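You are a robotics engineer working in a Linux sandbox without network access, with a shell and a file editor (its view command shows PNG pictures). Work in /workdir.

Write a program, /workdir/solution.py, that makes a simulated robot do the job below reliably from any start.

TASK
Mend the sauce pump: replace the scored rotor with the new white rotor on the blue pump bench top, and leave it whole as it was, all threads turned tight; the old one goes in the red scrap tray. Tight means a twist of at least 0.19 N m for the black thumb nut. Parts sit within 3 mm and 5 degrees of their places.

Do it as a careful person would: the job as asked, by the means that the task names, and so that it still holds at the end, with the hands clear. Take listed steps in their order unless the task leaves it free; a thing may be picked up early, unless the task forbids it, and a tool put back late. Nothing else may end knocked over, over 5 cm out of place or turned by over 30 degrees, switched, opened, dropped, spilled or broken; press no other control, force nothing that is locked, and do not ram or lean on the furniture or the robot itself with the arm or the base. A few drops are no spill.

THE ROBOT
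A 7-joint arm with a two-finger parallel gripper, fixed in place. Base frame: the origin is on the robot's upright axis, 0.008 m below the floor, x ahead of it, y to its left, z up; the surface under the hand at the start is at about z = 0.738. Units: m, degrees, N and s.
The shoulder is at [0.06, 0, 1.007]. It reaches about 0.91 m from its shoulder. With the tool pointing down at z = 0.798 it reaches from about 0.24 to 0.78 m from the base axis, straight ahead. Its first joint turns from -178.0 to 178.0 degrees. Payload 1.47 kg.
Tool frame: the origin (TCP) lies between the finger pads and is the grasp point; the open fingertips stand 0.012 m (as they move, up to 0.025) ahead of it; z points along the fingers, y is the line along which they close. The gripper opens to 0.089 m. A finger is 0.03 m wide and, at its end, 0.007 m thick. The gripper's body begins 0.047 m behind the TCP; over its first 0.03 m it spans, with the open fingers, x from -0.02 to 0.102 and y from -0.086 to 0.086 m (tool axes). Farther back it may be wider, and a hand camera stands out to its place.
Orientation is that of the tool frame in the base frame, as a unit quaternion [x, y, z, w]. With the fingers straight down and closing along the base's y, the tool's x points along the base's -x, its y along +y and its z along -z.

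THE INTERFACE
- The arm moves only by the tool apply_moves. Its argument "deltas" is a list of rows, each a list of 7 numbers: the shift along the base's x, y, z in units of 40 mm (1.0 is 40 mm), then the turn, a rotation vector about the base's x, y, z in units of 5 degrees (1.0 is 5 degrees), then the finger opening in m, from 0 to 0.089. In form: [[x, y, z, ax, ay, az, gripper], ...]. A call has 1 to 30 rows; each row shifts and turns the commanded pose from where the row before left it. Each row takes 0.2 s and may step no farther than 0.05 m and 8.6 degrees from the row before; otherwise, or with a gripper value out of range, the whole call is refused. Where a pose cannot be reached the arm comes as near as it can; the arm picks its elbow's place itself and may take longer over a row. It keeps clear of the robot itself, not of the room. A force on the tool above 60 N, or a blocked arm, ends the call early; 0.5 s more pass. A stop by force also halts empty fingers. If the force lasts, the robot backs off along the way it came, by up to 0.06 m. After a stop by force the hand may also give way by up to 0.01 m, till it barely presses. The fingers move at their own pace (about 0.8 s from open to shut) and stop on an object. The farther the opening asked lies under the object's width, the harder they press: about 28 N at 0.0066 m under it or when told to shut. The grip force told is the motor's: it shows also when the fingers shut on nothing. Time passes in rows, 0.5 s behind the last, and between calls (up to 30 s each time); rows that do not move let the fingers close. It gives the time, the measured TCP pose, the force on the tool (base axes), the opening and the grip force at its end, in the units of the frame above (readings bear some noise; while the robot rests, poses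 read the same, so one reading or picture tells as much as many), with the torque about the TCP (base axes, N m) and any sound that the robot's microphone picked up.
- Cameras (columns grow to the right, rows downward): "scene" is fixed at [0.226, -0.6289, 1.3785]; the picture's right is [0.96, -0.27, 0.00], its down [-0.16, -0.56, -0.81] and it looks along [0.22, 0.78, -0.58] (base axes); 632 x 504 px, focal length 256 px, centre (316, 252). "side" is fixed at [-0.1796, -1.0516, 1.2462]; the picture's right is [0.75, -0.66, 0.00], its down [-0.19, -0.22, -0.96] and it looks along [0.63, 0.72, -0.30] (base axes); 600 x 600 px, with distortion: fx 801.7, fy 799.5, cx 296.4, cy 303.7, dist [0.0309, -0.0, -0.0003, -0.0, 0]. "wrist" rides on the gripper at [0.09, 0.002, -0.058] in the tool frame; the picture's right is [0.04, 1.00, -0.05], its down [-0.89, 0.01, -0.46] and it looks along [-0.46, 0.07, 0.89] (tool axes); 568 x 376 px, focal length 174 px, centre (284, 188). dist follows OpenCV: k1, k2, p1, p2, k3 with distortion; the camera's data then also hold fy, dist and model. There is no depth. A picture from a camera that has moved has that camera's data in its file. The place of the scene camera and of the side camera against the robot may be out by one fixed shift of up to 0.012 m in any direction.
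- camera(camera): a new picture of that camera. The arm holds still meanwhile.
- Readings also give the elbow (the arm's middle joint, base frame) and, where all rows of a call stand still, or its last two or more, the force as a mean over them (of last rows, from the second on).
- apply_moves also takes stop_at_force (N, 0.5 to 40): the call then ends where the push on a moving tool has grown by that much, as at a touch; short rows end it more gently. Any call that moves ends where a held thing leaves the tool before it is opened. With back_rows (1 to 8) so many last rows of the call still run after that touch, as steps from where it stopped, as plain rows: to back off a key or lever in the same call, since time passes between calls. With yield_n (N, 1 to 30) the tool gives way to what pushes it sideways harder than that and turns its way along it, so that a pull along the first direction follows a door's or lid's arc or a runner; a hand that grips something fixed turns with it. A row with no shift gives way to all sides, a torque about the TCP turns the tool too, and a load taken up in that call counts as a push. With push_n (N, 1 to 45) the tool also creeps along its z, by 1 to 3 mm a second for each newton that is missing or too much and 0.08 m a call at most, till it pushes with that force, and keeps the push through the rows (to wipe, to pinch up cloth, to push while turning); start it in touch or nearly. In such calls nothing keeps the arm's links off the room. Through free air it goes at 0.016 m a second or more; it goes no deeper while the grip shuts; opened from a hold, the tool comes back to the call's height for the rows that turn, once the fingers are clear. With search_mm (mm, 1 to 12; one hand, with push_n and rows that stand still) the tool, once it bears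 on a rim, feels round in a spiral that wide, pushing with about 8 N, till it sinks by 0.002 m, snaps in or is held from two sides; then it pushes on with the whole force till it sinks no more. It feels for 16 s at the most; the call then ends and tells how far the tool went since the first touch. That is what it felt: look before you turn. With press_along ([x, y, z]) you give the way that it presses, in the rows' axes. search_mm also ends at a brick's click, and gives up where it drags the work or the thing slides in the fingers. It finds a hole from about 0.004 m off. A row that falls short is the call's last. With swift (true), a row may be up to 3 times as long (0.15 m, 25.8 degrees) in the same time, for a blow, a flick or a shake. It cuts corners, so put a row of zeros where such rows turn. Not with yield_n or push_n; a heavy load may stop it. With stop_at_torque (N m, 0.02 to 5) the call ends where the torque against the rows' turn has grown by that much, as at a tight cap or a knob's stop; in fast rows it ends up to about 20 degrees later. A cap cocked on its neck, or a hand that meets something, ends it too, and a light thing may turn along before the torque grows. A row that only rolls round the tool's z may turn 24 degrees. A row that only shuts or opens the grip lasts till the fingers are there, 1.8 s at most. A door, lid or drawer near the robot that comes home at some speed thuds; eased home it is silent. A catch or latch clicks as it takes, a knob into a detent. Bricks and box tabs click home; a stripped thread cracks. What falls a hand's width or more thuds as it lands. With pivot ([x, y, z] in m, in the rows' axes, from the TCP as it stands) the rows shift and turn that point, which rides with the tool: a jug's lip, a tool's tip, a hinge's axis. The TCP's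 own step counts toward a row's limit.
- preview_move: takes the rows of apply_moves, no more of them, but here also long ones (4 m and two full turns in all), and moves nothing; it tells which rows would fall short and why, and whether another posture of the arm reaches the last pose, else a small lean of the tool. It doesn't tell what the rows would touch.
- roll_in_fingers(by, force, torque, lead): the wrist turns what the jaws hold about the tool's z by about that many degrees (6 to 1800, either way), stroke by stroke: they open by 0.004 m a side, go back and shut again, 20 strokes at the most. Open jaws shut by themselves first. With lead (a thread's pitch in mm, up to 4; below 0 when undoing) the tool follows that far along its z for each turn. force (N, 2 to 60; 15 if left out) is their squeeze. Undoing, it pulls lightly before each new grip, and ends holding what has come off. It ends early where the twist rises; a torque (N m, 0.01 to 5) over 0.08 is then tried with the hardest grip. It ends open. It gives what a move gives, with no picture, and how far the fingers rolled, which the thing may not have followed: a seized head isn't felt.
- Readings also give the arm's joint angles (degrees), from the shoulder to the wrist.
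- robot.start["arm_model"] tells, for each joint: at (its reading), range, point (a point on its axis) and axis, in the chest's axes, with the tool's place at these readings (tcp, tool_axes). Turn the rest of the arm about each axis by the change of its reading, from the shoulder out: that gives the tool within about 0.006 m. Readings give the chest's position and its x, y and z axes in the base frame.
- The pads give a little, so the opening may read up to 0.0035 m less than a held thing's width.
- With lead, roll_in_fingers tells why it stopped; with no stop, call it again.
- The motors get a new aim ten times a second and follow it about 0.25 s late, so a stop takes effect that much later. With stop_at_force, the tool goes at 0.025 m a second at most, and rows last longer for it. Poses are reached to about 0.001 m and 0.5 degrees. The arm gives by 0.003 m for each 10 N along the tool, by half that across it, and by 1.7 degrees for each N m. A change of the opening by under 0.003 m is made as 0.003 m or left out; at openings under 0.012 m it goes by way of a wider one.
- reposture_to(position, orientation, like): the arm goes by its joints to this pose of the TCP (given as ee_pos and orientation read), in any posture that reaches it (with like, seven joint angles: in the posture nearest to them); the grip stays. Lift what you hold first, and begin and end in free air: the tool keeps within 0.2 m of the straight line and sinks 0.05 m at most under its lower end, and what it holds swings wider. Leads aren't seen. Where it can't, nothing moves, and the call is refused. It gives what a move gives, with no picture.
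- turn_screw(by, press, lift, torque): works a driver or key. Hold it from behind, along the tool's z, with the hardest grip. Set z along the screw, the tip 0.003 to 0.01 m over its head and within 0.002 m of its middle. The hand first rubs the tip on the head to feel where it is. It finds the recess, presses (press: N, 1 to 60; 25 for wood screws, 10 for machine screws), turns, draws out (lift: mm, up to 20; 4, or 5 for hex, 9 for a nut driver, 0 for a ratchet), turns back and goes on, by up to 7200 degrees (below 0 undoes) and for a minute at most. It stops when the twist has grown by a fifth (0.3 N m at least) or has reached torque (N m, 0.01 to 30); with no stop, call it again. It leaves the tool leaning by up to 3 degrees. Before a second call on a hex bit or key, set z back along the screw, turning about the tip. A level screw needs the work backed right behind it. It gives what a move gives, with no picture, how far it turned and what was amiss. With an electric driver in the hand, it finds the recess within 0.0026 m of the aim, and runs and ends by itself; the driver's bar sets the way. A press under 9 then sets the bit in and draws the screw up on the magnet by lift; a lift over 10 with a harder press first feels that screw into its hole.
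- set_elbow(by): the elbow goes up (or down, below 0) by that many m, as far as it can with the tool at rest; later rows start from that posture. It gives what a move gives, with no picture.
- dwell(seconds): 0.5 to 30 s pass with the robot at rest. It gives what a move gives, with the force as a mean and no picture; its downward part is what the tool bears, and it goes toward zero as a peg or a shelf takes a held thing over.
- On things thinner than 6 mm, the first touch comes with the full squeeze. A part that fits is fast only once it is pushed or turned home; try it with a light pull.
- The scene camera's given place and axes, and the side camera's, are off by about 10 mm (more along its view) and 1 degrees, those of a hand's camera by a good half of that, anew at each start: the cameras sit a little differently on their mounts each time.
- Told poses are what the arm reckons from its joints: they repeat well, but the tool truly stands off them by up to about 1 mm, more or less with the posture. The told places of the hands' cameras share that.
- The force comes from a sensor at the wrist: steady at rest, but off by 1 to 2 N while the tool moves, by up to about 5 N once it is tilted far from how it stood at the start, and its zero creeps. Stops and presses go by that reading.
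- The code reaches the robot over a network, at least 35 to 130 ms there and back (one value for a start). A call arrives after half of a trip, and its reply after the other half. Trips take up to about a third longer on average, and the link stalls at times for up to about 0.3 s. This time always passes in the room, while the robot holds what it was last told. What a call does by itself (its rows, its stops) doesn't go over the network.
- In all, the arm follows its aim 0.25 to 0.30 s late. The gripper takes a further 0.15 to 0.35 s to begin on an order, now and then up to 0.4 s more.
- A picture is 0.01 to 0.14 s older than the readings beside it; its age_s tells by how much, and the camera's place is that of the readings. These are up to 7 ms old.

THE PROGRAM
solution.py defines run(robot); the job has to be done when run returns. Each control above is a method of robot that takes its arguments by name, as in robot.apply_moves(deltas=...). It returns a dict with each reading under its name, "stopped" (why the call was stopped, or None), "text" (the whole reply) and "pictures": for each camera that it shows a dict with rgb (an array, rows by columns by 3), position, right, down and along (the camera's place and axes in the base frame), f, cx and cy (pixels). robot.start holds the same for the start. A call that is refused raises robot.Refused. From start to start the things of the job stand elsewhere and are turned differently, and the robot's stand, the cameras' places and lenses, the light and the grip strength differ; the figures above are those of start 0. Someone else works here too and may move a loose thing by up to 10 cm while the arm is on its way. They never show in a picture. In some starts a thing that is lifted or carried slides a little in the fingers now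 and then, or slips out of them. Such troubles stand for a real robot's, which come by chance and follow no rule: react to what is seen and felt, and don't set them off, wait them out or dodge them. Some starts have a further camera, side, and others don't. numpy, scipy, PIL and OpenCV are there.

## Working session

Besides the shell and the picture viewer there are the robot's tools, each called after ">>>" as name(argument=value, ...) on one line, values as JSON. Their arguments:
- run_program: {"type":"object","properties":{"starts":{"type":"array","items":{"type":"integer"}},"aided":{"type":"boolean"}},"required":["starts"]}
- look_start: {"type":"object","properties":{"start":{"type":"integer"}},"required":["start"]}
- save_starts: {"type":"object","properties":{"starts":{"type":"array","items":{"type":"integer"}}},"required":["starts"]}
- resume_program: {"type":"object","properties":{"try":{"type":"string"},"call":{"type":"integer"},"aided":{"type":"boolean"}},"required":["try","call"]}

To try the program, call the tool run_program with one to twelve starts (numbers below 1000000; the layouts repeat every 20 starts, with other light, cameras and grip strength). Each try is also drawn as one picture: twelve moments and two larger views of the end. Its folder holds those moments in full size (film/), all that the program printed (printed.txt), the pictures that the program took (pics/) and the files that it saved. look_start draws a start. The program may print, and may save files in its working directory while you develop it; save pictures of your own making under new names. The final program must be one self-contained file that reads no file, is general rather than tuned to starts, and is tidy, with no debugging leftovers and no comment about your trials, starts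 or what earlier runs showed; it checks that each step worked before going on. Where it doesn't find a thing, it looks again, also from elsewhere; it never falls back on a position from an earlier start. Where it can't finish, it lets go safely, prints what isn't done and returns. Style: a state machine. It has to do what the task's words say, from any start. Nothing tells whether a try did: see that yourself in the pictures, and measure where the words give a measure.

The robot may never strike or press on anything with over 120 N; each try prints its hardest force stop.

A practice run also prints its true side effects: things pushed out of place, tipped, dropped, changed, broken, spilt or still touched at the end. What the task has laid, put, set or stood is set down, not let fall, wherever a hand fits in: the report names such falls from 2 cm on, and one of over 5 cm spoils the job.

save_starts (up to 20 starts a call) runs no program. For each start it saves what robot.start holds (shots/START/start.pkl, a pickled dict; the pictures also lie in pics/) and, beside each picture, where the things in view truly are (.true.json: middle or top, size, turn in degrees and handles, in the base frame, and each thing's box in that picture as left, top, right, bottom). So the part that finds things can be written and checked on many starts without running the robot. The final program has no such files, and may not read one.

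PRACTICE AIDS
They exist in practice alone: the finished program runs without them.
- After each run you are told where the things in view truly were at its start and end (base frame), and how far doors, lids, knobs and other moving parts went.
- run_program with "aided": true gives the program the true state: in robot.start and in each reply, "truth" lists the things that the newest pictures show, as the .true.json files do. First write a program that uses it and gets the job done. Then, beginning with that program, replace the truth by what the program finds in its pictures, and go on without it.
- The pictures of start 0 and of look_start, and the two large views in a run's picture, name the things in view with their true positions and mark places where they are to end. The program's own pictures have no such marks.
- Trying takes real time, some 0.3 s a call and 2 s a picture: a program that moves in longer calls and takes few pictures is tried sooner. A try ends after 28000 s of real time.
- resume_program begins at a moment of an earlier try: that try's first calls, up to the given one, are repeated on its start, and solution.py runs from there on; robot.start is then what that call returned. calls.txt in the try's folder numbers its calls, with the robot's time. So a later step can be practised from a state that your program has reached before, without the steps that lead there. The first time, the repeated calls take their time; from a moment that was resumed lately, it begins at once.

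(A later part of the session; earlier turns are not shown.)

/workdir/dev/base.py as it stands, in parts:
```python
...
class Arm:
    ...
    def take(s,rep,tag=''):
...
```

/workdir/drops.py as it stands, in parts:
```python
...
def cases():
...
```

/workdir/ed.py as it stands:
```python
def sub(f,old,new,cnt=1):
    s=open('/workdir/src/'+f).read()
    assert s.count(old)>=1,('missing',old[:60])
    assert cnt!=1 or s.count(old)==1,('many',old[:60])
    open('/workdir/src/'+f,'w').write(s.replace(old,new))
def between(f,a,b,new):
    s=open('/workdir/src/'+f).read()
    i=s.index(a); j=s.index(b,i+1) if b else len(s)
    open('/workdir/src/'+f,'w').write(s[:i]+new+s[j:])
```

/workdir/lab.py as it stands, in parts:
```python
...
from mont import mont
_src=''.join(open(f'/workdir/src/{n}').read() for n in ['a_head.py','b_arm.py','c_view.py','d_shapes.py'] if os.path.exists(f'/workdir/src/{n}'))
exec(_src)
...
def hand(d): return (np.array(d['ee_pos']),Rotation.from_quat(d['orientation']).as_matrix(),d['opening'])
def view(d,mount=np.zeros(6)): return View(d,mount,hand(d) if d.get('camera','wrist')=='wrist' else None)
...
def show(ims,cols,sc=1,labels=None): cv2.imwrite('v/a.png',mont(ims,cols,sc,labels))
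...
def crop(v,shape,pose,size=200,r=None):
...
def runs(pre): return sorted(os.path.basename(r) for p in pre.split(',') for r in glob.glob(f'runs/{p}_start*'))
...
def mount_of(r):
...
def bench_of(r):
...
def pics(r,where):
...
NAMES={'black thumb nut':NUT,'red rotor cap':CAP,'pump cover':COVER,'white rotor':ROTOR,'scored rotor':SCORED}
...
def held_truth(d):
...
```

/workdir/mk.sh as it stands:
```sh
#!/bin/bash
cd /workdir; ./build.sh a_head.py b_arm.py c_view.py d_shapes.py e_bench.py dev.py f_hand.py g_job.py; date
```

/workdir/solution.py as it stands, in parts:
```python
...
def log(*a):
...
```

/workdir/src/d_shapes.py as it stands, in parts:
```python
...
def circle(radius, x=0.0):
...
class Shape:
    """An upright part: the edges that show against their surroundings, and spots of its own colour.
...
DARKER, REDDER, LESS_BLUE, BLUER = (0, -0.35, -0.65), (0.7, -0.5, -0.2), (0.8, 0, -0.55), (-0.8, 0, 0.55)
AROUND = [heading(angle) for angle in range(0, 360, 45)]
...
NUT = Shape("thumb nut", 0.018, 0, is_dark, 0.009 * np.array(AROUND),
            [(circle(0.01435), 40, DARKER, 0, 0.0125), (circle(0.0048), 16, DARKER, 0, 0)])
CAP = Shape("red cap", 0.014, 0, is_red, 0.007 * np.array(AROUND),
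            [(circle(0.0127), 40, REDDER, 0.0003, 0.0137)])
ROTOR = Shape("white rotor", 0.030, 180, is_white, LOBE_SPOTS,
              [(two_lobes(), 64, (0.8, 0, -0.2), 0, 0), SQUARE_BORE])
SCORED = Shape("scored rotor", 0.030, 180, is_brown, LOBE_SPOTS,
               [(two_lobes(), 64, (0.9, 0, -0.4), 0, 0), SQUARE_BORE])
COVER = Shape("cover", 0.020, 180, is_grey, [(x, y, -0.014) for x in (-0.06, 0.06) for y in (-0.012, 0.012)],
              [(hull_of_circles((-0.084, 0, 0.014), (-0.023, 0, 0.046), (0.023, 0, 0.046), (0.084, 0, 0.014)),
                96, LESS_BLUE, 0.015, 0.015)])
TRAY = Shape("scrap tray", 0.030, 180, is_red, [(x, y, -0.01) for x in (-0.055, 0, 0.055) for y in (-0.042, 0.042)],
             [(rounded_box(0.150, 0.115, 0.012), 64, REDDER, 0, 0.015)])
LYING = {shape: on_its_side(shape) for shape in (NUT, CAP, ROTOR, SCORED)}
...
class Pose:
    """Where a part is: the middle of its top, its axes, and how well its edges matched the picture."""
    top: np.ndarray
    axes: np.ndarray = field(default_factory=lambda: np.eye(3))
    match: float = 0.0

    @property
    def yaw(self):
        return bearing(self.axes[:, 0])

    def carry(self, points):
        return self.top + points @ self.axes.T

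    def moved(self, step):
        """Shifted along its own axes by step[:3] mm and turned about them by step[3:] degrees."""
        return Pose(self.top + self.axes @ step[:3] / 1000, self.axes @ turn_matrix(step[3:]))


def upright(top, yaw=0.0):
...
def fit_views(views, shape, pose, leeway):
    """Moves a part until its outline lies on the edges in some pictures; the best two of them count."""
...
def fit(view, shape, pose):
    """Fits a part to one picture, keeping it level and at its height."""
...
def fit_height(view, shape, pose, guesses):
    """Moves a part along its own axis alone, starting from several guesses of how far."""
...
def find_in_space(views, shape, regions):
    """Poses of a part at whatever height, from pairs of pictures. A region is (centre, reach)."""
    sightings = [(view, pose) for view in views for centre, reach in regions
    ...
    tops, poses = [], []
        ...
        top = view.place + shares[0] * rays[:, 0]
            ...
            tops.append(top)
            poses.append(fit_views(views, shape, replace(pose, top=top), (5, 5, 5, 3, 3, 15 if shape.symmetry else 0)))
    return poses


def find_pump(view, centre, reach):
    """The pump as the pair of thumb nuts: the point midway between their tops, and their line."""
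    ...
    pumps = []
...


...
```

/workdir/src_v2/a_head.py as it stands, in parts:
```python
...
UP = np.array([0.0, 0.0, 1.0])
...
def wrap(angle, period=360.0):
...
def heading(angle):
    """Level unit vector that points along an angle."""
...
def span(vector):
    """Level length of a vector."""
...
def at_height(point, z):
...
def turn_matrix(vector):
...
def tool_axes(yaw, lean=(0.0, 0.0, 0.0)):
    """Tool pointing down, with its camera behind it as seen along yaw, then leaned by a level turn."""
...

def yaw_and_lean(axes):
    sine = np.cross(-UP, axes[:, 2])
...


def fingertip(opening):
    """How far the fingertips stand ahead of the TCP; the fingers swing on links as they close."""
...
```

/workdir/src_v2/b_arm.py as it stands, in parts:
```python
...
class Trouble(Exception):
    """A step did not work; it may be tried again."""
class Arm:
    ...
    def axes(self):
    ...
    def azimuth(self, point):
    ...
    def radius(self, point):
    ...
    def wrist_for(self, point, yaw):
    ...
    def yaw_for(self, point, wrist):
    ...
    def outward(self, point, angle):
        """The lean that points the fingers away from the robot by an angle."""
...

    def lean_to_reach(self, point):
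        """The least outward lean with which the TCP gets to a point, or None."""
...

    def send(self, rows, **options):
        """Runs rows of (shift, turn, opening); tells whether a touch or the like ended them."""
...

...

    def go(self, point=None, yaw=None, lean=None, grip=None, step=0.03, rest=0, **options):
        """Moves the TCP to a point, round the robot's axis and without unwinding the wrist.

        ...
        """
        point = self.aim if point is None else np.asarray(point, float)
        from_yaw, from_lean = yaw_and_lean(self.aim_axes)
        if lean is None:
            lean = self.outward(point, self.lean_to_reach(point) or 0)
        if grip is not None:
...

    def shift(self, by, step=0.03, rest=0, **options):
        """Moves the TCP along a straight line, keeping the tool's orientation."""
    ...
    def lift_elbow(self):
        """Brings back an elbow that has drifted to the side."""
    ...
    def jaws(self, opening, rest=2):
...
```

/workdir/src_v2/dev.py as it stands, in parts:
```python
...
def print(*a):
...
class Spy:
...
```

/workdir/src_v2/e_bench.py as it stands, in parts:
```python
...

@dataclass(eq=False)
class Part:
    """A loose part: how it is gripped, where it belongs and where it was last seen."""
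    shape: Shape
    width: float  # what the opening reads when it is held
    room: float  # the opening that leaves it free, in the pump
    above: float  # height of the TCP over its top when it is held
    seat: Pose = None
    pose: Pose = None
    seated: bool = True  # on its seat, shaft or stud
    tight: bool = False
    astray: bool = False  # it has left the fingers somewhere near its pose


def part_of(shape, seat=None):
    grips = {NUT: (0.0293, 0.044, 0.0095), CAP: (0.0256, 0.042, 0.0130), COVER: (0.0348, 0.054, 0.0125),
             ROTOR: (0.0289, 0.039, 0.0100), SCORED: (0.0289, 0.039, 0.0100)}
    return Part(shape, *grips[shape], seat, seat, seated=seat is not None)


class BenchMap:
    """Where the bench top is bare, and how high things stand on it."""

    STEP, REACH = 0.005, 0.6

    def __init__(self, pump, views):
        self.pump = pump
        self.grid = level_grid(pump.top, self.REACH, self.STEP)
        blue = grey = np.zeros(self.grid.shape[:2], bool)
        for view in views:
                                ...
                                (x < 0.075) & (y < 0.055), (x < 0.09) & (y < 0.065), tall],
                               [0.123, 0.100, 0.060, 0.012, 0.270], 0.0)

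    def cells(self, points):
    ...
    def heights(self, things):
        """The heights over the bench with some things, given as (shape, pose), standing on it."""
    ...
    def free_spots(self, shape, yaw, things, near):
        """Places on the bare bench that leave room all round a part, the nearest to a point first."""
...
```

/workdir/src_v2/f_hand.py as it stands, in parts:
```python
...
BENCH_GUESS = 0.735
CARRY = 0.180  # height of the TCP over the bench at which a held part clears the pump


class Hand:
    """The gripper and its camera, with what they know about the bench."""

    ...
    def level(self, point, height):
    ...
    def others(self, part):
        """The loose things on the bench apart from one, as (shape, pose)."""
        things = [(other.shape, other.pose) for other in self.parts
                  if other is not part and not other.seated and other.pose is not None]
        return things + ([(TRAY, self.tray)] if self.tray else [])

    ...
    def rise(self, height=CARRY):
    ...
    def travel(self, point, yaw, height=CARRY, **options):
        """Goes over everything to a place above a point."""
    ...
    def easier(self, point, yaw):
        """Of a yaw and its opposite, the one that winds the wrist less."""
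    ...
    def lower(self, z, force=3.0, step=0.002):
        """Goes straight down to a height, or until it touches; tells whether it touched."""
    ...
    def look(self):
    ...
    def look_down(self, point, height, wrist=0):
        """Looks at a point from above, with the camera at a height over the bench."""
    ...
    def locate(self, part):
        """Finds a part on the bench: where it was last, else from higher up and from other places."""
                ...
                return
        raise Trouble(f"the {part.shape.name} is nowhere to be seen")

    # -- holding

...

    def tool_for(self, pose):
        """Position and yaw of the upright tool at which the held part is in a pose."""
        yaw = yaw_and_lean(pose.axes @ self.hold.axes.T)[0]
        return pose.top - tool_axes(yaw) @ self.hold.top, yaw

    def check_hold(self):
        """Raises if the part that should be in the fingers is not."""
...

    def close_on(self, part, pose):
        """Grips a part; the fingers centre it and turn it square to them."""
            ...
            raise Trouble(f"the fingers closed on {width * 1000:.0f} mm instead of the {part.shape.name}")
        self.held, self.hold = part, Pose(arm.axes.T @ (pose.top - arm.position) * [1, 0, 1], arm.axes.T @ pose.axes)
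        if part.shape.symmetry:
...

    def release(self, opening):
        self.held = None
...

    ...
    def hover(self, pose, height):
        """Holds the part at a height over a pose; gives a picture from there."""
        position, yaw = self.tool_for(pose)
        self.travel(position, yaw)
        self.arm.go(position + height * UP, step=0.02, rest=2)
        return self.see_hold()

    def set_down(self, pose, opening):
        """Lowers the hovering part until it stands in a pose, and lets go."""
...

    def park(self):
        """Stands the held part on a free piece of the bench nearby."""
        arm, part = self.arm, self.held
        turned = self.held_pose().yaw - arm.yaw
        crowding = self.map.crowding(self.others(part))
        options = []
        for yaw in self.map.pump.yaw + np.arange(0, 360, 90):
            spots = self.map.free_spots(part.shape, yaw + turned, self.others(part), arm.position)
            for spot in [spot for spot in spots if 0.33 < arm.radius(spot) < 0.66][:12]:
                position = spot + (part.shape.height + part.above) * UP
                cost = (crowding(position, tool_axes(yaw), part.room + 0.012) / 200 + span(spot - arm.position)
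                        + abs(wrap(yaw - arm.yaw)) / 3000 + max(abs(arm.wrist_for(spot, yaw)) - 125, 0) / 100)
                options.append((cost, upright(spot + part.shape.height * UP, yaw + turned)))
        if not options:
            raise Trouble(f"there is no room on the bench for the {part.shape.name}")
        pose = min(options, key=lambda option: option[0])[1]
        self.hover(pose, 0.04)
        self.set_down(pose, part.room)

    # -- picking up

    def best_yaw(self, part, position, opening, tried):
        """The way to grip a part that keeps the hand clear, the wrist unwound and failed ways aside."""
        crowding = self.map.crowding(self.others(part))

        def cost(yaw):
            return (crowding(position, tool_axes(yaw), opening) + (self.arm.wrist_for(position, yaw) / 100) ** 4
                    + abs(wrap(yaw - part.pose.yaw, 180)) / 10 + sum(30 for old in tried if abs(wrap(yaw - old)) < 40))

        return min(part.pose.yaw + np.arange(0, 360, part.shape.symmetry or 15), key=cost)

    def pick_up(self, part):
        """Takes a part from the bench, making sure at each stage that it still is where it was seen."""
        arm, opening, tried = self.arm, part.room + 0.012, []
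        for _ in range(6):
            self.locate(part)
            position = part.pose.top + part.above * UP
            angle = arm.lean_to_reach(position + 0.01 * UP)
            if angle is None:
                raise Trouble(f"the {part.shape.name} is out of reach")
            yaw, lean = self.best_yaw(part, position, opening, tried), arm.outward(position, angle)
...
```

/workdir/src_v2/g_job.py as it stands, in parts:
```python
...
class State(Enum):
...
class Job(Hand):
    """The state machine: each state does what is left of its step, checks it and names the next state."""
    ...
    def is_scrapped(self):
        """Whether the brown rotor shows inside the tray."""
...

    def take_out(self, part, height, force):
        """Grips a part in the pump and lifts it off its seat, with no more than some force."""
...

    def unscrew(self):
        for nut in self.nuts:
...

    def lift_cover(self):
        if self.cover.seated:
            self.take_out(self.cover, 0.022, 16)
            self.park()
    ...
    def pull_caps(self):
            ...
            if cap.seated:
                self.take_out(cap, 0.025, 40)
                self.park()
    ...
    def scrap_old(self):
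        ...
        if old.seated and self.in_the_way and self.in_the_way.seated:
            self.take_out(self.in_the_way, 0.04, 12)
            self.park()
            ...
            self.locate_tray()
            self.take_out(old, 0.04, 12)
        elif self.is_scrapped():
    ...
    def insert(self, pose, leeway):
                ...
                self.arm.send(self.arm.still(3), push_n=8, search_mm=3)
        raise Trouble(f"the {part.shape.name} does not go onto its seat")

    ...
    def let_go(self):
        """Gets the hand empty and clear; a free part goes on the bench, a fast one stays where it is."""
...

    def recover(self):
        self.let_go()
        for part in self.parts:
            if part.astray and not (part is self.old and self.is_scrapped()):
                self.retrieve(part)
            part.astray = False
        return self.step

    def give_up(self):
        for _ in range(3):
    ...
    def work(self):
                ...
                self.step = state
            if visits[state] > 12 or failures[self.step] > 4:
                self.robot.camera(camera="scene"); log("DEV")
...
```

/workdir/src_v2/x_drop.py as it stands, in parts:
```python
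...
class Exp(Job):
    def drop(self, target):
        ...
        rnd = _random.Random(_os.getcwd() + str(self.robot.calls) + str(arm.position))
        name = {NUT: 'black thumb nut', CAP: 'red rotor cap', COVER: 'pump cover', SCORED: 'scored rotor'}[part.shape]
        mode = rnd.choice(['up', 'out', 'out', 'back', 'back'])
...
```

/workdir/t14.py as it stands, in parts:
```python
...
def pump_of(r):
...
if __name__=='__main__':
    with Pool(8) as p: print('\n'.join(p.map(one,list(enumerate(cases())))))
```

View /workdir/v/a.png

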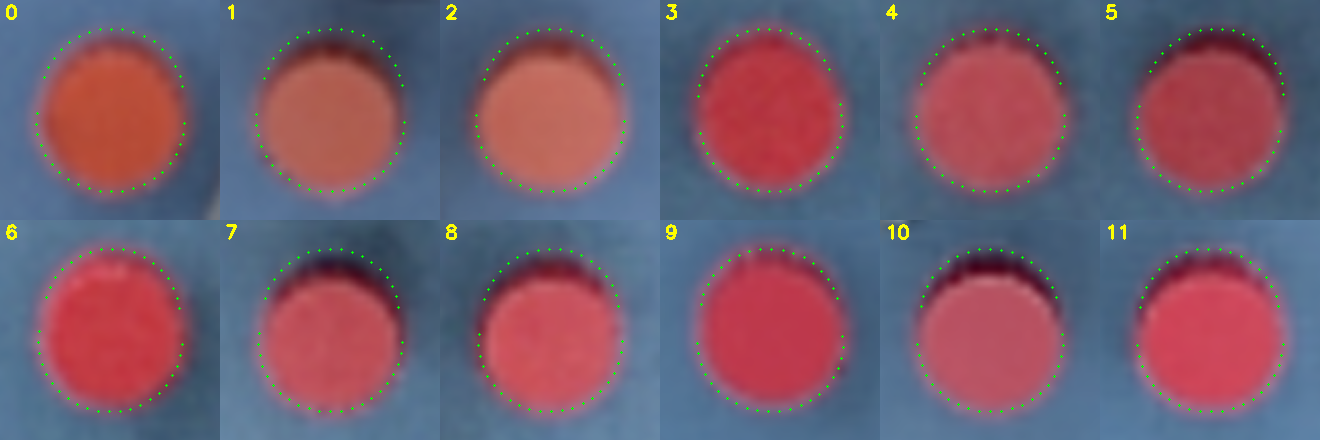

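```bash
cd /workdir && cat > t16.py <<'EOF'
from drops import *
items=[]
for r in runs('018,019'):
    m=mount_of(r); b=bench_of(r)
    for d in pics(r,'pick_up'):
        p=np.array(d['ee_pos']); ts=[t for t in d['truth'] if t['name'] in NAMES]
        if not ts: continue
        t=min(ts,key=lambda t:span(np.array(t['centre'])-p))
        if t['name']!='red rotor cap' or t['centre'][2]>b+.02: continue
        h=p[2]-b; kind='grip' if h<.04 else 'mid' if h<.1 else 'far'
        items.append((kind,view(d,m),at_height(t['centre'],b+.014)))
print(len(items))
for tone in [(0.7,-0.5,-0.2),(0.5,-0.6,-0.25),(0.4,-0.6,-0.3),(0.3,-0.5,-0.45)]:
  for rad in (0.0127,0.0124):
    S=Shape("c",0.014,0,is_red,0.007*np.array(AROUND),[(circle(rad),40,tone,0.0003,0.0137)])
    out=f'{tone} {rad}'
    for kind in ('far','mid','grip'):
        res=[]
        for k,v,top in items:
            if k!=kind: continue
            p=fit(v,S,upright(top+[.0007,-.0007,0])); u=at_height(top-v.place,0); u/=np.linalg.norm(u)
            res.append((p.match,(p.top-top)@u*1e3,(p.top-top)@np.cross(UP,u)*1e3))
        res=np.array(res); out+=f' | {kind} m {res[:,0].mean():.2f} min {res[:,0].min():.2f} e {res[:,1].mean():.2f}±{res[:,1].std():.2f} {res[:,2].std():.2f}'
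    print(out)
EOF
python3 t16.py
```

```text
Traceback (most recent call last):
  File "/workdir/t16.py", line 4, in <module>
    m=mount_of(r); b=bench_of(r)
  File "/workdir/lab.py", line 25, in mount_of
    t=open(f'runs/{r}/log.txt').read(); return np.array(eval(re.search(r'MOUNT (.*)',t).group(1)))
                                                             ^^^^^^^^^^^^^^^^^^^^^^^^^^^^^^^^
AttributeError: 'NoneType' object has no attribute 'group'
```

```bash
cd /workdir && sed -i "s/runs('018,019')/runs('019')/" t16.py && python3 t16.py
```

```text
71
(0.7, -0.5, -0.2) 0.0127 | far m 0.82 min 0.62 e 0.66±0.47 0.43 | mid m 0.95 min 0.87 e 0.52±0.53 0.60 | grip m 0.93 min 0.62 e 0.75±0.64 0.51
(0.7, -0.5, -0.2) 0.0124 | far m 0.94 min 0.75 e 1.01±0.48 0.45 | mid m 0.96 min 0.87 e 0.44±0.54 0.62 | grip m 0.98 min 0.94 e 0.69±0.66 0.55
(0.5, -0.6, -0.25) 0.0127 | far m 0.97 min 0.72 e 0.61±0.46 0.42 | mid m 0.97 min 0.93 e 0.49±0.56 0.55 | grip m 0.94 min 0.60 e 0.74±0.64 0.51
(0.5, -0.6, -0.25) 0.0124 | far m 0.99 min 0.93 e 0.72±0.49 0.42 | mid m 0.98 min 0.94 e 0.40±0.53 0.54 | grip m 0.98 min 0.94 e 0.63±0.66 0.50
(0.4, -0.6, -0.3) 0.0127 | far m 0.98 min 0.75 e 0.42±0.50 0.41 | mid m 0.97 min 0.85 e 0.48±0.56 0.51 | grip m 0.92 min 0.60 e 0.73±0.62 0.50
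(0.4, -0.6, -0.3) 0.0124 | far m 1.00 min 0.97 e 0.51±0.50 0.40 | mid m 0.99 min 0.95 e 0.38±0.53 0.52 | grip m 0.97 min 0.92 e 0.61±0.65 0.48
(0.3, -0.5, -0.45) 0.0127 | far m 1.00 min 0.95 e 0.22±0.50 0.40 | mid m 0.97 min 0.90 e 0.45±0.55 0.48 | grip m 0.90 min 0.60 e 0.70±0.62 0.48
(0.3, -0.5, -0.45) 0.0124 | far m 1.00 min 0.95 e 0.27±0.50 0.40 | mid m 0.99 min 0.95 e 0.36±0.53 0.49 | grip m 0.95 min 0.78 e 0.57±0.65 0.48
```

```bash
cd /workdir && python3 - <<'EOF'
from ed import *
sub('d_shapes.py',"[(circle(0.0127), 40, REDDER, 0.0003, 0.0137)])","[(circle(0.0124), 40, (0.4, -0.6, -0.3), 0.0003, 0.0137)])")
EOF
cat > t17.py <<'EOF'
from drops import *
OLD=Shape("c",0.014,0,is_red,0.007*np.array(AROUND),[(circle(0.0127),40,REDDER,0.0003,0.0137)])
res=[]
for r in runs('019'):
    m=mount_of(r)
    for d in pics(r,'see_hold<hover<bring<fit_caps'):
        p,R,_=hand(d); v=view(d,m); t,_=held_truth(d); top=np.array(t['centre'])+.007*UP
        res.append([x for S in (OLD,CAP) for q in [fit_height(v,S,upright(top),(0,-.004,-.008))] for x in (q.match,(q.top[2]-top[2])*1e3)])
res=np.array(res); print(len(res),res.mean(0),res.min(0),res.std(0))
EOF
python3 t17.py; sed -i 's/Pool(8)/Pool(2)/; s/list(enumerate(cases()))/[kc for kc in enumerate(cases()) if sys.argv[1] in kc[1]["name"]]/' t14.py; OMP_NUM_THREADS=1 python3 t14.py cap
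```

```text
2 r cap t0 z7 ||1s S1.00 0.3,-1.6 t2; L0.90 0.8,-0.1 t18; ||0s S1.00 0.7,-0.5 t4; L0.85 1.0,3.2 t11;
6 r cap t86 z13 ||1s L1.00 0.5,0.2 t5; S0.66 2.1,-0.5 t2; ||0s L1.00 0.3,1.1 t6; L1.00 0.2,1.0 t6;
7 r cap t90 z80 ||2s S1.00 208.0,-69.6 t4; L1.00 207.6,-69.6 t3; ||0s L0.54 1.5,6.5 t3; L0.40 8.1,-13.7 t4;
11 r cap t180 z7 ||2s S1.00 1.0,-0.2 t2; L0.58 106.5,21.6 t6; ||0s S1.00 0.2,1.1 t2; L0.68 0.5,3.1 t7;
12 r cap t0 z7 ||1s S1.00 0.4,-0.1 t3; L0.89 0.4,0.9 t19; ||0s S0.99 0.6,0.3 t4; L0.75 1.3,3.9 t10;
29 r cap t90 z109 ||2s L0.96 0.4,-0.9 t0; L0.96 0.4,-0.8 t1; ||0s L0.88 0.7,0.1 t3; S0.56 0.5,-1.7 t5;
30 r cap t180 z8 ||1s S1.00 0.3,-1.0 t1; L0.80 0.9,2.8 t19; ||0s S1.00 0.2,0.3 t1; L0.73 0.3,2.3 t4;/workdir/t17.py:9: RuntimeWarning: Mean of empty slice.
  res=np.array(res); print(len(res),res.mean(0),res.min(0),res.std(0))
numpy/_core/_methods.py:144: RuntimeWarning: invalid value encountered in scalar divide
  ret = ret.dtype.type(ret / rcount)
Traceback (most recent call last):
  File "/workdir/t17.py", line 9, in <module>
    res=np.array(res); print(len(res),res.mean(0),res.min(0),res.std(0))
                                                  ~~~~~~~^^^
ValueError: zero-size array to reduction operation minimum which has no identity
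```

```bash
cd /workdir && sed -i "s/see_hold<hover<bring<fit_caps/see_hold<hover<bring/; s/t,_=held_truth(d);/t,s_=held_truth(d)\n        if s_ is not CAP: continue\n       /" t17.py && python3 t17.py
sed -i 's/(5, 5, 5, 3, 3, 15 if/(5, 5, 5, 1.5, 1.5, 15 if/' src/d_shapes.py
cat > t18.py <<'EOF'
from t14 import *
cs=cases(); ims=[]
for k in (16,21,1,23,13):
    c=cs[k]; r=c['run']; pump=pump_of(r); ctr=np.array(c['truth']['centre'])
    for ds in (c['ds'][:3],c['ds'][3:]):
        vs=[view(d,mount_of(r)) for d in ds]; t0=time.time(); res=[]
        for x,y in product((-24,-12,0,12,24),(-32,-24,-16,-8,0,8,16,24,32)):
            g=pump.moved(np.array([x,y,128 if y else 120,-np.sign(y)*19,0,0]))
            res.append(fit_views(vs,COVER,g,(10,10,10,8,8,15)))
        res.sort(key=lambda p:-p.match)
        print(k,c['part'],c['truth']['yaw'],'%.1fs'%(time.time()-t0),[(round(float(p.match),2),((p.carry(-.01*UP)-ctr)@pump.axes*1e3).round().tolist(),round(float(np.degrees(np.arccos(p.axes[2,2])))),round(p.yaw)) for p in res[:2]])
        if k in(16,21): ims+=[crop(v,COVER,res[0],230) for v in vs]
show(ims,6)
EOF
python3 t18.py
```

```text
23 [ 0.7185  0.3518  0.7062 -0.0134] [ 0.4081 -1.6499  0.3958 -1.528 ] [0.1693 1.1358 0.1483 0.841 ]
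16 [ -1.  10. 120.] -51.0 1.7s [(0.56, [-0.0, -2.0, 0.0], 17, -51), (0.56, [-1.0, -2.0, 0.0], 16, -51)]
16 [ -1.  10. 120.] -51.0 1.7s [(0.66, [0.0, -0.0, 1.0], 20, -51), (0.66, [0.0, -1.0, 1.0], 19, -51)]
21 [-26. -26. 116.] -50.0 1.7s [(0.93, [1.0, 1.0, 1.0], 19, -50), (0.93, [1.0, 1.0, 1.0], 19, -50)]
21 [-26. -26. 116.] -50.0 1.7s [(0.91, [1.0, 1.0, 1.0], 19, -50), (0.91, [1.0, 1.0, 1.0], 19, -50)]
1 [ -0.  -0. 106.] -83.0 1.6s [(0.83, [1.0, 0.0, 0.0], 0, -83), (0.83, [1.0, 0.0, 0.0], 0, -83)]
1 [ -0.  -0. 106.] -83.0 1.8s [(0.83, [1.0, 0.0, -0.0], 0, -83), (0.83, [1.0, 0.0, -0.0], 0, -83)]
23 [  0.   0. 107.] -42.0 1.8s [(0.69, [-1.0, 1.0, -0.0], 1, -41), (0.69, [-1.0, 1.0, -0.0], 0, -41)]
23 [  0.   0. 107.] -42.0 1.8s [(0.66, [-0.0, 1.0, 0.0], 0, -41), (0.66, [-0.0, 1.0, -0.0], 0, -41)]
13 [23.  0. 81.] -139.0 1.8s [(0.54, [-23.0, -0.0, 21.0], 0, -137), (0.36, [-23.0, -6.0, 31.0], 19, -138)]
13 [23.  0. 81.] -139.0 1.8s [(0.62, [-23.0, -0.0, 21.0], 0, -137), (0.34, [-8.0, -1.0, 21.0], 8, -138)]
```

View /workdir/v/a.png

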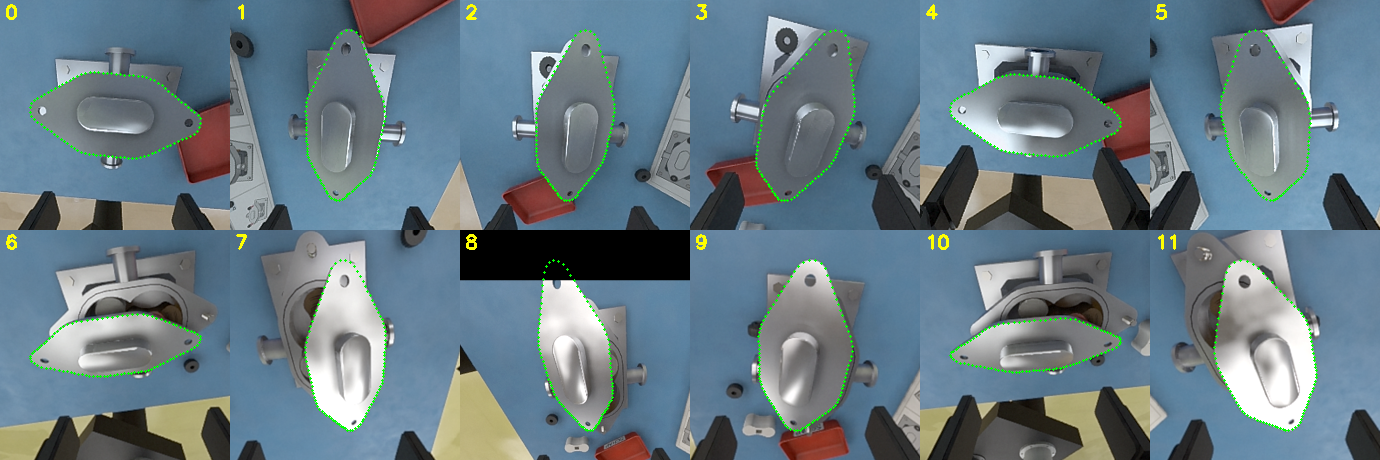

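```bash
cd /workdir && python3 - <<'EOF'
from ed import *
# ---- head / arm
sub('a_head.py','''def yaw_and_lean(axes):''','''def pitched(yaw, pitch):
    """The lean about the line along which the fingers close; above zero it raises the camera."""
    return heading(yaw + 90) * pitch


def yaw_and_lean(axes):''')
between('b_arm.py','    def lean_to_reach','    def send','''    def reaches(self, point, angle):
        """Whether the TCP gets to a point with the fingers leaning outward by an angle."""
        sine, cosine = np.sin(np.radians(angle)), np.cos(np.radians(angle))
        out = self.radius(point) - 0.247 * sine - 0.076 * cosine
        up = point[2] - self.shoulder[2] + 0.247 * cosine - 0.076 * sine
        return np.hypot(out, up) <= self.REACH

    def lean_to_reach(self, point):
        """The least outward lean with which the TCP gets to a point; none where no lean helps."""
        return self.outward(point, next((angle for angle in range(31) if self.reaches(point, angle)), 0))

''')
sub('b_arm.py',"def go(self, point=None, yaw=None, lean=None,","def go(self, point, yaw=None, lean=np.zeros(3),")
sub('b_arm.py',"        point = self.aim if point is None else np.asarray(point, float)\n","")
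sub('b_arm.py',"""        if lean is None:
            lean = self.outward(point, self.lean_to_reach(point) or 0)""","""        if span(lean) < 0.1:
            lean = self.lean_to_reach(point)""")
# ---- shapes
sub('d_shapes.py','def find_pump(view','''def find_cover_askew(views, seat):
    """Poses of a cover that lies on the pump, where the studs may tilt it to either side."""
    guesses = [seat.moved(np.array([x, y, 4 + 8 * abs(np.sign(y)), -19 * np.sign(y), 0, 0]))
               for x, y in product(range(-36, 37, 12), range(-32, 33, 8))]
    return [fit_views(views, COVER, guess, (10, 10, 10, 8, 8, 15)) for guess in guesses]


def find_pump(view''')
sub('d_shapes.py','''    def carry(self, points):''','''    @property
    def tilt(self):
        return float(np.degrees(np.arccos(min(self.axes[2, 2], 1.0))))

    def carry(self, points):''')
# ---- parts
between('e_bench.py','@dataclass(eq=False)','class BenchMap','''@dataclass(eq=False)
class Part:
    """A loose part: how it is gripped, where it belongs and where it was last seen."""
    shape: Shape
    width: float  # what the opening reads when it is held
    room: float  # the opening that leaves it free, in the pump
    above: float  # height of the TCP over its top when it is held
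    draw: float = 0.03  # how far it has to be lifted to be free
    pull: float = 12.0  # and the most force that this may take
    seat: Pose = None
    pose: Pose = None
    seated: bool = False  # on its seat, shaft or stud
    tight: bool = False
    astray: bool = False  # it is somewhere near its pose, in any stance
    upside_down: bool = False


GRIPS = {NUT: (0.0293, 0.044, 0.0095, 0.015, 5), LYING[NUT]: (0.0293, 0.044, 0.0013),
         CAP: (0.0256, 0.042, 0.0130, 0.025, 40), LYING[CAP]: (0.0256, 0.042, 0.0035),
         ROTOR: (0.0289, 0.039, 0.0100, 0.040, 12), LYING[ROTOR]: (0.0660, 0.077, -0.006),
         SCORED: (0.0289, 0.039, 0.0100, 0.040, 12), LYING[SCORED]: (0.0660, 0.077, -0.006),
         COVER: (0.0348, 0.054, 0.0125, 0.022, 16)}


def part_of(shape, seat=None):
    return Part(shape, *GRIPS[shape], seat=seat, pose=seat, seated=seat is not None)


''')
sub('e_bench.py',"[0.123, 0.100, 0.060, 0.012, 0.270], 0.0)","[0.123, 0.100, 0.060, 0.012, 0.270], 0.0)")
# ---- hand
sub('f_hand.py',"if other is not part and not other.seated and other.pose is not None]","if other is not part and other.pose and not (other.seated or other.astray)]")
sub('f_hand.py','''        raise Trouble(f"the {part.shape.name} is nowhere to be seen")

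    # -- holding''','''        part.astray = True
        raise Trouble(f"the {part.shape.name} does not stand anywhere on the bench")

    # -- holding''')
between('f_hand.py','    def tool_for','    def check_hold','''    def tool_for(self, pose):
        """Position, yaw and lean of the tool at which the held part is in a pose."""
        axes = pose.axes @ self.hold.axes.T
        return pose.top - axes @ self.hold.top, *yaw_and_lean(axes)

''')
between('f_hand.py','        self.held, self.hold = part, Pose(','    def release','''        pitch = np.degrees(np.arcsin(arm.axes[:, 0] @ pose.axes[:, 2]))
        axes = tool_axes(0, pitched(0, pitch if abs(pitch) > 3 else 0))
        turned = turn_matrix(UP * 180 * round((pose.yaw - arm.yaw) / 180))
        self.held, self.hold = part, Pose(arm.axes.T @ (pose.top - arm.position) * [1, 0, 1], axes.T @ turned)

    def draw_out(self):
        """Lifts the held part free of what it sits in, with no more force than that should take."""
        return not self.arm.shift(self.held.draw * UP, step=0.004, stop_at_force=self.held.pull)

''')
sub('f_hand.py','''        position, yaw = self.tool_for(pose)
        self.travel(position, yaw)
        self.arm.go(position + height * UP, step=0.02, rest=2)''','''        position, yaw, lean = self.tool_for(pose)
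        self.travel(position, yaw)
        self.arm.go(position + height * UP, yaw, lean, step=0.02, rest=2)''')
between('f_hand.py','    def park(self):',None,'''    def park(self):
        """Stands the held part on a free piece of the bench nearby."""
        arm, part = self.arm, self.held
        crowding = self.map.crowding(self.others(part))
        options = []
        for turned in self.map.pump.yaw + np.arange(0, 360, 90):
            spots = self.map.free_spots(part.shape, turned, self.others(part), arm.position)
            for spot in [spot for spot in spots if 0.33 < arm.radius(spot) < 0.66][:40]:
                pose = upright(spot + part.shape.height * UP, turned)
                position, yaw, lean = self.tool_for(pose)
                cost = (crowding(position, tool_axes(yaw, lean), part.room + PLAY) / 200 + span(spot - arm.position)
                        + abs(wrap(yaw - arm.yaw)) / 3000 + max(abs(arm.wrist_for(spot, yaw)) - 125, 0) / 100)
                if self.can_reach(position + 0.04 * UP, lean):
                    options.append((cost, pose))
        if not options:
            raise Trouble(f"there is no room on the bench for the {part.shape.name}")
        pose = min(options, key=lambda option: option[0])[1]
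        self.hover(pose, 0.04)
        self.set_down(pose, part.room)

    # -- picking up

    def can_reach(self, position, lean):
        return self.arm.reaches(position, lean @ self.arm.outward(position, 1) + 0.5)

    def grasp(self, part, turned, pitch):
        """Position, yaw and lean of the tool for a way to grip a part; a lean takes no fingertip deeper."""
        pose, tip = part.pose, fingertip(part.width)
        stretch = turn_matrix(self.arm.lean_to_reach(pose.top + 0.02 * UP))
        axes = stretch @ pose.axes @ tool_axes(turned, pitched(turned, pitch))
        corner = np.abs(pose.axes[:, 2] @ axes[:, :2]) @ (0.015, part.room / 2)
        return pose.carry((part.above - tip + corner) * UP) - tip * axes[:, 2], *yaw_and_lean(axes)

    def best_way(self, part, pitches, opening, tried):
        """The (turn, pitch) that keeps the hand clear, the wrist unwound and failed ways aside, with its crowding."""
        crowding, options = self.map.crowding(self.others(part)), []
        for turned, pitch in product(range(0, 360, part.shape.symmetry or 15), pitches):
            position, yaw, lean = self.grasp(part, turned, pitch)
            crowd = crowding(position, tool_axes(yaw, lean), opening)
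            cost = (crowd + 40 * pitches.index(pitch) + (self.arm.wrist_for(position, yaw) / 100) ** 4
                    + abs(wrap(turned, 180)) / 10
                    + sum(30 + crowd for old in tried if abs(wrap(yaw - old[0])) < 40 and pitch == old[1]))
            if self.can_reach(position + (0.13 if pitch else 0.0) * UP, lean):
                options.append((cost, (turned, pitch), crowd))
        if not options:
            raise Trouble(f"the {part.shape.name} is out of reach")
        return min(options)[1:]

    def reach_round(self, part, pitches, tried, look=True):
        """Brings the open fingers round a part; tells whether they got there. It adds its way to those tried."""
        arm, opening = self.arm, part.room + (PLAY if len(tried) < 2 else 0)
        way, crowd = self.best_way(part, pitches, opening, tried)
        position, yaw, lean = self.grasp(part, *way)
        log("WAY", way, crowd, lean.round())
        tried.append((yaw, way[1]))
        self.travel(position, yaw, grip=opening)
        if crowd >= 10 and position[2] < self.bench + 0.10:
            arm.go(self.level(position, 0.16), yaw, lean, rest=2)
            if self.lower(position[2] + 0.055, force=5, step=0.005):
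                return False
        arm.go(position + 0.055 * UP, yaw, lean, rest=2)
        if look and not self.spot(self.look(), part, part.pose.top, 0.02):
            return False
        position, yaw, lean = self.grasp(part, *way)
        arm.go(position + 0.045 * UP, yaw, lean)
        return not arm.shift(position - arm.aim, step=0.005, rest=2, stop_at_force=5)

    def approach(self, part, pitches):
        """Finds a part that stands on the bench and brings the open fingers round it."""
        tried = []
        for _ in range(5):
            self.locate(part)
            if self.reach_round(part, pitches, tried):
                return
        raise Trouble(f"the fingers do not get round the {part.shape.name}")

    def approach_upright(self, part):
        """The same with the upright hand; a part that only a leaning hand gets at is first moved."""
        for _ in range(5):
            self.approach(part, PITCHES)
            if span(yaw_and_lean(self.arm.aim_axes)[1]) > 0.7:
                self.close_on(part, part.pose)
                self.draw_out()
                self.park()
                continue
            seen = fit(self.look(), part.shape, part.pose)
            log("PICK", part.shape.name, ((seen.top - part.pose.top) * 1000).round(2), round(seen.match, 2))
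            if seen.match > 0.5 and span(seen.top - part.pose.top) < 0.002:
                part.pose = seen
                return
        part.astray = True
        raise Trouble(f"the {part.shape.name} does not show between the fingers")

    def pick_up(self, part):
        self.approach_upright(part)
        self.close_on(part, part.pose)
        self.rise()

    def take_out(self, part):
        """Grips a part in the pump and lifts it off its seat."""
        arm, position = self.arm, part.pose.top + part.above * UP
        self.travel(position, self.easier(position, part.pose.yaw), grip=part.room)
        arm.go(position + 0.022 * UP, rest=1)
        if arm.shift(position - arm.aim, step=0.005, stop_at_force=6):
            raise Trouble(f"the fingers met something on the way to the {part.shape.name}")
        self.close_on(part, part.pose)
        part.seated = False
        part.seated = not self.draw_out()
        if part.seated:
            raise Trouble(f"the {part.shape.name} does not come off")

    # -- parts that have gone astray

    def sight(self, part, centre, height, regions):
        """Looks at a place from three sides for a part in any stance; gives (shape, pose), the likeliest first."""
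        views = []
        for wrist in sorted((-115, 0, 115), reverse=bool(self.arm.wrist > 0)):
            place = centre - max(self.arm.radius(centre) - 0.66, 0) * heading(self.arm.azimuth(centre))
            self.travel(place, self.arm.yaw_for(place, wrist), height, grip=self.arm.WIDE, rest=2)
            views.append(self.look())
        seen = [(shape, pose) for shape in (part.shape, LYING.get(part.shape)) if shape
                for pose in find_in_space(views, shape, regions)]
        if part.shape is COVER:  # the open pump has the cover's outline too, a little lower
            seen += [(COVER, pose) for pose in find_cover_askew(views, part.seat)]
            seen = [(shape, pose) for shape, pose in seen
                    if span(pose.top - part.seat.top) > 0.02 or pose.top[2] > part.seat.top[2] - 0.002]
        twins = [other.pose.top for other in self.parts if other is not part and other.shape is part.shape]
        return sorted(((shape, pose) for shape, pose in seen
                       if pose.match > 0.5 and self.map.inland[self.map.cells(pose.top)] > 0
                       and all(np.linalg.norm(pose.top - twin) > 0.02 for twin in twins)),
                      key=lambda sighting: -sighting[1].match)

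    def hunt(self, part):
        """Finds a part on the bench or on the pump, in any stance; gives it as it has to be gripped."""
        pump, least = self.map.pump, 0.5 if part.shape is COVER else 0.68
        centres = [pump.carry(np.array([along, -0.05, 0])) for along in (0, 0.25, 0.45, -0.25, -0.45)]
        for centre in ([part.pose.top] if part.pose else []) + centres:
            regions = [(self.level(centre, 0), 0.3)] + [(self.level(pump.top, height), 0.1) for height in (0.066, 0.1)]
            for shape, pose in self.sight(part, centre, 0.24, regions)[:1]:
                seen = self.sight(part, pose.top, 0.19, [(pose.top - shape.height * UP, 0.03)])
                log("HUNT", shape is part.shape, pose, [(s is part.shape, round(p.match, 2)) for s, p in seen])
                if seen and seen[0][1].match > least:
                    shape, pose = seen[0]
                    top = at_height(pose.top, max(pose.top[2], self.bench + shape.height))
                    tilted = shape.radius > 0.03 and pose.tilt > 4
                    return replace(part_of(shape), pose=pose if tilted else upright(top, pose.yaw))
        raise Trouble(f"the {part.shape.name} is nowhere to be seen")

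    def retrieve(self, part):
        """Gets a part that has gone astray to stand on the bare bench."""
        tried = []
        for _ in range(6):
            stray = self.hunt(part)
            part.pose, standing = stray.pose, stray.shape is part.shape
            foot = stray.pose.top[2] - stray.shape.height - self.bench
            log("STRAY", standing, ((stray.pose.top - self.map.pump.top) @ self.map.pump.axes * 1000).round(), stray.pose.tilt)
            if standing and foot < 0.0025:
                return
            if standing and part.seat and span(stray.pose.top - part.seat.top) < 0.004 and not stray.pose.tilt:
                part.pose = replace(part.seat, top=at_height(part.seat.top, max(part.seat.top[2], stray.pose.top[2])))
                self.take_out(part)
            else:
                pitches = (0,) if foot > 0.05 else PITCHES if standing else (-20, -10, 0)
                if not self.reach_round(stray, pitches, tried, look=False):
                    continue
                self.close_on(stray, stray.pose)
                if not self.draw_out():
                    raise Trouble(f"the {part.shape.name} is caught")
            held = self.held
            if standing:
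                self.park()
            else:
                self.tip_over(1)
            part.pose = held.pose
            tried.clear()
        raise Trouble(f"the {part.shape.name} could not be got back")

    def open_spot(self, part):
        """A free place on the bench with room for the arm to lie low between it and the robot."""
        arm, things = self.arm, self.others(part)
        taken = ndimage.maximum_filter(self.map.heights(things) * (self.map.inland > 0.01), 25) > 0
        for spot in self.map.free_spots(TRAY, self.map.pump.yaw, things, arm.position):
            way = spot - np.outer(np.arange(0, 0.3, 0.02), heading(arm.azimuth(spot)))
            if 0.46 < arm.radius(spot) < 0.60 and not taken[self.map.cells(way)].any():
                return spot
        raise Trouble(f"there is no room to turn the {part.shape.name} over")

    def tip_over(self, quarters):
        """Turns the held part over by quarter turns: the hand leans far and lets it settle on the bench."""
        arm, part, spot = self.arm, self.held, self.open_spot(self.held)
        yaw, middle = arm.yaw_for(spot, 0), self.hold.carry(-part.shape.height / 2 * UP)

        def swing(height, *pitches):
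            for lean in (pitched(yaw, pitch) for pitch in pitches):
                arm.go(spot + height * UP - tool_axes(yaw, lean) @ middle, yaw, lean, step=0.02, rest=1)

        self.travel(spot, yaw)
        arm.lift_elbow()
        for quarter in range(quarters):
            if quarter:
                middle = np.array([0, 0, fingertip(part.width) - 0.005])
                swing(part.width / 2 + 0.008, TIPPING, 40, 20, 0, -20)
                swing(part.width / 2, -20)
                self.close_on(part, upright(spot + part.width * UP, yaw))
            swing(0.045, -10, TIPPING)
            self.lower(arm.aim[2] - 0.04)
            part.pose = upright(spot + part.shape.height * UP, yaw)
            self.release(part.room)
        arm.shift(0.05 * UP, step=0.015)
        self.rise()

    def collar_is_up(self, nut):
        """Feels whether a nut that stands on the bench has its narrow collar on top."""
        self.approach_upright(nut)
        self.arm.shift(0.012 * UP, rest=1)
        self.arm.jaws(0.0)
        width = self.arm.opening
        self.arm.jaws(nut.room)
        return 0.012 < width < nut.width - 0.004

    def turn_over(self, part):
        self.approach(part, (-22,))
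        self.close_on(part, part.pose)
        part.upside_down, part.astray = False, True
        self.draw_out()
        self.tip_over(2)

    def set_right(self, part):
        """Brings a part that is astray or upside down to stand on the bench as it should."""
        for _ in range(3):
            if part.astray:
                self.retrieve(part)
                part.upside_down |= part.shape is NUT and self.collar_is_up(part)
                part.astray = False
            if not part.upside_down:
                return
            self.turn_over(part)
        raise Trouble(f"the {part.shape.name} could not be turned over")


''')
sub('f_hand.py','''clears the pump
''','''clears the pump
PLAY = 0.012  # on the bench, the fingers open this much wider than in the pump
PITCHES = (0, -12, -24, 20, 40)  # of the hand as it takes a part, the best first
TIPPING = 60  # the greatest pitch at which the arm stays clear of the bench
''')
# ---- job
between('g_job.py','    def take_out(self','    def unscrew','')
sub('g_job.py',"self.take_out(self.cover, 0.022, 16)","self.take_out(self.cover)")
sub('g_job.py',"self.take_out(cap, 0.025, 40)","self.take_out(cap)")
sub('g_job.py',"self.take_out(self.in_the_way, 0.04, 12)","self.take_out(self.in_the_way)")
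sub('g_job.py',"self.take_out(old, 0.04, 12)","self.take_out(old)")
sub('g_job.py',"position, yaw = self.tool_for(pose)","position, yaw, _ = self.tool_for(pose)",2)
sub('g_job.py','''        raise Trouble(f"the {part.shape.name} does not go onto its seat")''','''        part.upside_down = part.shape is CAP  # its two faces look alike
        raise Trouble(f"the {part.shape.name} does not go onto its seat")''')
between('g_job.py','    def recover','    def give_up','''    def recover(self):
        self.let_go()
        for part in self.parts:
            if part.seated or (part is self.old and part.astray and self.is_scrapped()):
                part.astray = False
            self.set_right(part)
        return self.step

''')
sub('g_job.py',"visits[state] > 12 or failures[self.step] > 4","visits[state] > 20 or failures[self.step] > 5")
EOF
grep -n "lean_to_reach\|tool_for" src/[a-g]_*.py | cut -c1-140; ./mk.sh; python3 -m pyflakes solution.py 2>&1 | head
```

```text
src/b_arm.py:72:    def lean_to_reach(self, point):
src/b_arm.py:111:            lean = self.lean_to_reach(point)
src/f_hand.py:105:    def tool_for(self, pose):
src/f_hand.py:157:        position, yaw, lean = self.tool_for(pose)
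src/f_hand.py:164:        part, position = self.held, self.tool_for(pose)[0]
src/f_hand.py:183:                position, yaw, lean = self.tool_for(pose)
src/f_hand.py:202:        stretch = turn_matrix(self.arm.lean_to_reach(pose.top + 0.02 * UP))
src/g_job.py:238:            position, yaw, _ = self.tool_for(pose)
src/g_job.py:275:        position, yaw, _ = self.tool_for(pose)
src/g_job.py:288:        self.lower(self.tool_for(pose)[0][2] - 0.004, force=4.0, step=0.003)
src/g_job.py:354:            self.lower(self.tool_for(pose)[0][2] + 0.003)
src/g_job.py:361:            self.lower(self.tool_for(pose)[0][2] + 0.003)
1657 ../solution.py
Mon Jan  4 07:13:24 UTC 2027
python3.13: No module named pyflakes
```

```bash
cd /workdir && python3 - <<'EOF'
from ed import *
sub('f_hand.py',"swing(0.045, -10, TIPPING)","swing(0.045, 0, TIPPING)")
EOF
cat > src/x_flip.py <<'EOF'

class Exp(Job):
    did = ()
    def truth(self, what):
        log('TRUTH', what, [(t['name'], t['centre'], t.get('tilt')) for t in self.robot.truth if what in t['name']])
    def unscrew(self):
        state = Job.unscrew(self)
        if 'nut' not in self.did:
            self.did += ('nut',)
            self.turn_over(self.nuts[0]); self.look_down(self.nuts[0].pose.top, 0.25); self.truth('nut')
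            self.set_right(self.nuts[0]); self.truth('nut')
            stray = replace(part_of(ROTOR), width=.066, room=.077, above=0.0)
            self.locate(self.new)
            stray.pose = upright(self.new.pose.top, self.new.pose.yaw + 90); self.new.astray = True
            if self.reach_round(stray, (-20, -10, 0), [], look=False):
                self.close_on(stray, stray.pose); self.draw_out(); self.tip_over(1); self.new.pose = stray.pose
                self.look_down(stray.pose.top, 0.25); self.truth('white')
            self.set_right(self.new); self.truth('white')
        return state
    def pull_caps(self):
        state = Job.pull_caps(self)
        if state is State.SCRAP_OLD and 'cap' not in self.did:
            self.did += ('cap',)
            self.turn_over(self.caps[0]); self.set_right(self.caps[0]); self.truth('cap')
            cap = self.caps[1]
            self.approach(cap, (-22,)); self.close_on(cap, cap.pose); cap.astray = True; self.draw_out(); self.tip_over(1)
            self.look_down(cap.pose.top, 0.25); self.truth('cap')
            self.set_right(cap); self.truth('cap')
        return state
    def release(self, opening):
        if span(yaw_and_lean(self.arm.axes)[1]) > 45: self.robot.camera(camera='scene')
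        Job.release(self, opening)


def run(robot):
    Exp(Spy(robot)).work()
EOF
./build.sh a_head.py b_arm.py c_view.py d_shapes.py e_bench.py dev.py f_hand.py g_job.py x_flip.py
```

```text
1693 ../solution.py
```

>>> run_program(starts=[63,67,73], aided=true)

```text
start 63: the program ran to its end; ended at 995 s after 625 calls; force stops 0; side effects: none; picture: runs/021_start63/film.png
truly, at the start (base frame, m): white rotor middle [0.059, -0.726, 0.746], turned 52.0 degrees; pump cover middle [0.379, -0.499, 0.837], turned -129.0 degrees; black thumb nut middle [0.431, -0.433, 0.841], turned -129.0 degrees; black thumb nut middle [0.326, -0.564, 0.843], turned -152.0 degrees; scrap tray top [0.25, -0.62, 0.735], turned -30.0 degrees; red scrap tray middle [0.25, -0.62, 0.746], turned -30.0 degrees
truly, at the end (base frame, m): 
Could not take the thumb nuts off: the thumb nut does not show between the fingers.
Could not get over a failed step: the fingers do not get round the thumb nut.
Could not get over a failed step: the fingers do not get round the thumb nut.
Could not get over a failed step: the fingers do not get round the thumb nut.
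Could not get over a failed step: the fingers do not get round the thumb nut.
Could not get over a failed step: the thumb nut does not show between the fingers.
Not done: take the thumb nuts off; take the cover off; tell which rotor is scored; pull the red caps off; put the scored rotor in the scrap tray; fit the new rotor; press the red caps on; put the cover back; start the thumb nuts on their studs; turn the thumb nuts tight; check the finished job.

start 67: the program ran to its end; ended at 748 s after 465 calls; force stops 0; side effects: none; picture: runs/021_start67/film.png
truly, at the start (base frame, m): white rotor middle [0.643, 0.121, 0.746], turned 99.0 degrees; pump cover middle [0.508, 0.387, 0.837], turned -39.0 degrees; black thumb nut middle [0.443, 0.44, 0.843], turned 162.0 degrees; black thumb nut middle [0.573, 0.334, 0.841], turned -39.0 degrees; scrap tray top [0.523, 0.199, 0.735], turned 180.0 degrees; red scrap tray middle [0.523, 0.199, 0.746], turned 180.0 degrees
truly, at the end (base frame, m): 
Could not take the thumb nuts off: the thumb nut does not show between the fingers.
Could not get over a failed step: the thumb nut does not show between the fingers.
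Could not get over a failed step: the thumb nut does not show between the fingers.
Could not get over a failed step: the thumb nut does not show between the fingers.
Could not get over a failed step: the thumb nut does not show between the fingers.
Could not get over a failed step: the thumb nut does not show between the fingers.
Not done: take the thumb nuts off; take the cover off; tell which rotor is scored; pull the red caps off; put the scored rotor in the scrap tray; fit the new rotor; press the red caps on; put the cover back; start the thumb nuts on their studs; turn the thumb nuts tight; check the finished job.

start 73: the program ran to its end; ended at 518 s after 308 calls; force stops 0; side effects: none; picture: runs/021_start73/film.png
truly, at the start (base frame, m): white rotor middle [0.362, 0.353, 0.755], turned -45.0 degrees; pump cover middle [0.307, 0.578, 0.846], turned -43.0 degrees; black thumb nut middle [0.246, 0.635, 0.852], turned -175.0 degrees; black thumb nut middle [0.369, 0.521, 0.851], turned 40.0 degrees; scrap tray top [0.495, 0.42, 0.744], turned 80.0 degrees; red scrap tray middle [0.495, 0.42, 0.755], turned 80.0 degrees
truly, at the end (base frame, m): white rotor middle [0.362, 0.353, 0.755], turned -45.0 degrees; pump cover middle [0.307, 0.578, 0.846], turned -43.0 degrees; black thumb nut middle [-0.057, 0.75, 0.749], turned 96.0 degrees; black thumb nut middle [0.369, 0.521, 0.851], turned 40.0 degrees; scrap tray top [0.495, 0.42, 0.744], turned 80.0 degrees
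Could not take the thumb nuts off: the thumb nut slipped out of the fingers.
Could not get over a failed step: the fingers do not get round the thumb nut.
Could not get over a failed step: the fingers do not get round the thumb nut.
Could not get over a failed step: the fingers do not get round the thumb nut.
Could not get over a failed step: the fingers do not get round the thumb nut.
Could not get over a failed step: the fingers do not get round the thumb nut.
Not done: take the thumb nuts off; take the cover off; tell which rotor is scored; pull the red caps off; put the scored rotor in the scrap tray; fit the new rotor; press the red caps on; put the cover back; start the thumb nuts on their studs; turn the thumb nuts tight; check the finished job.
```

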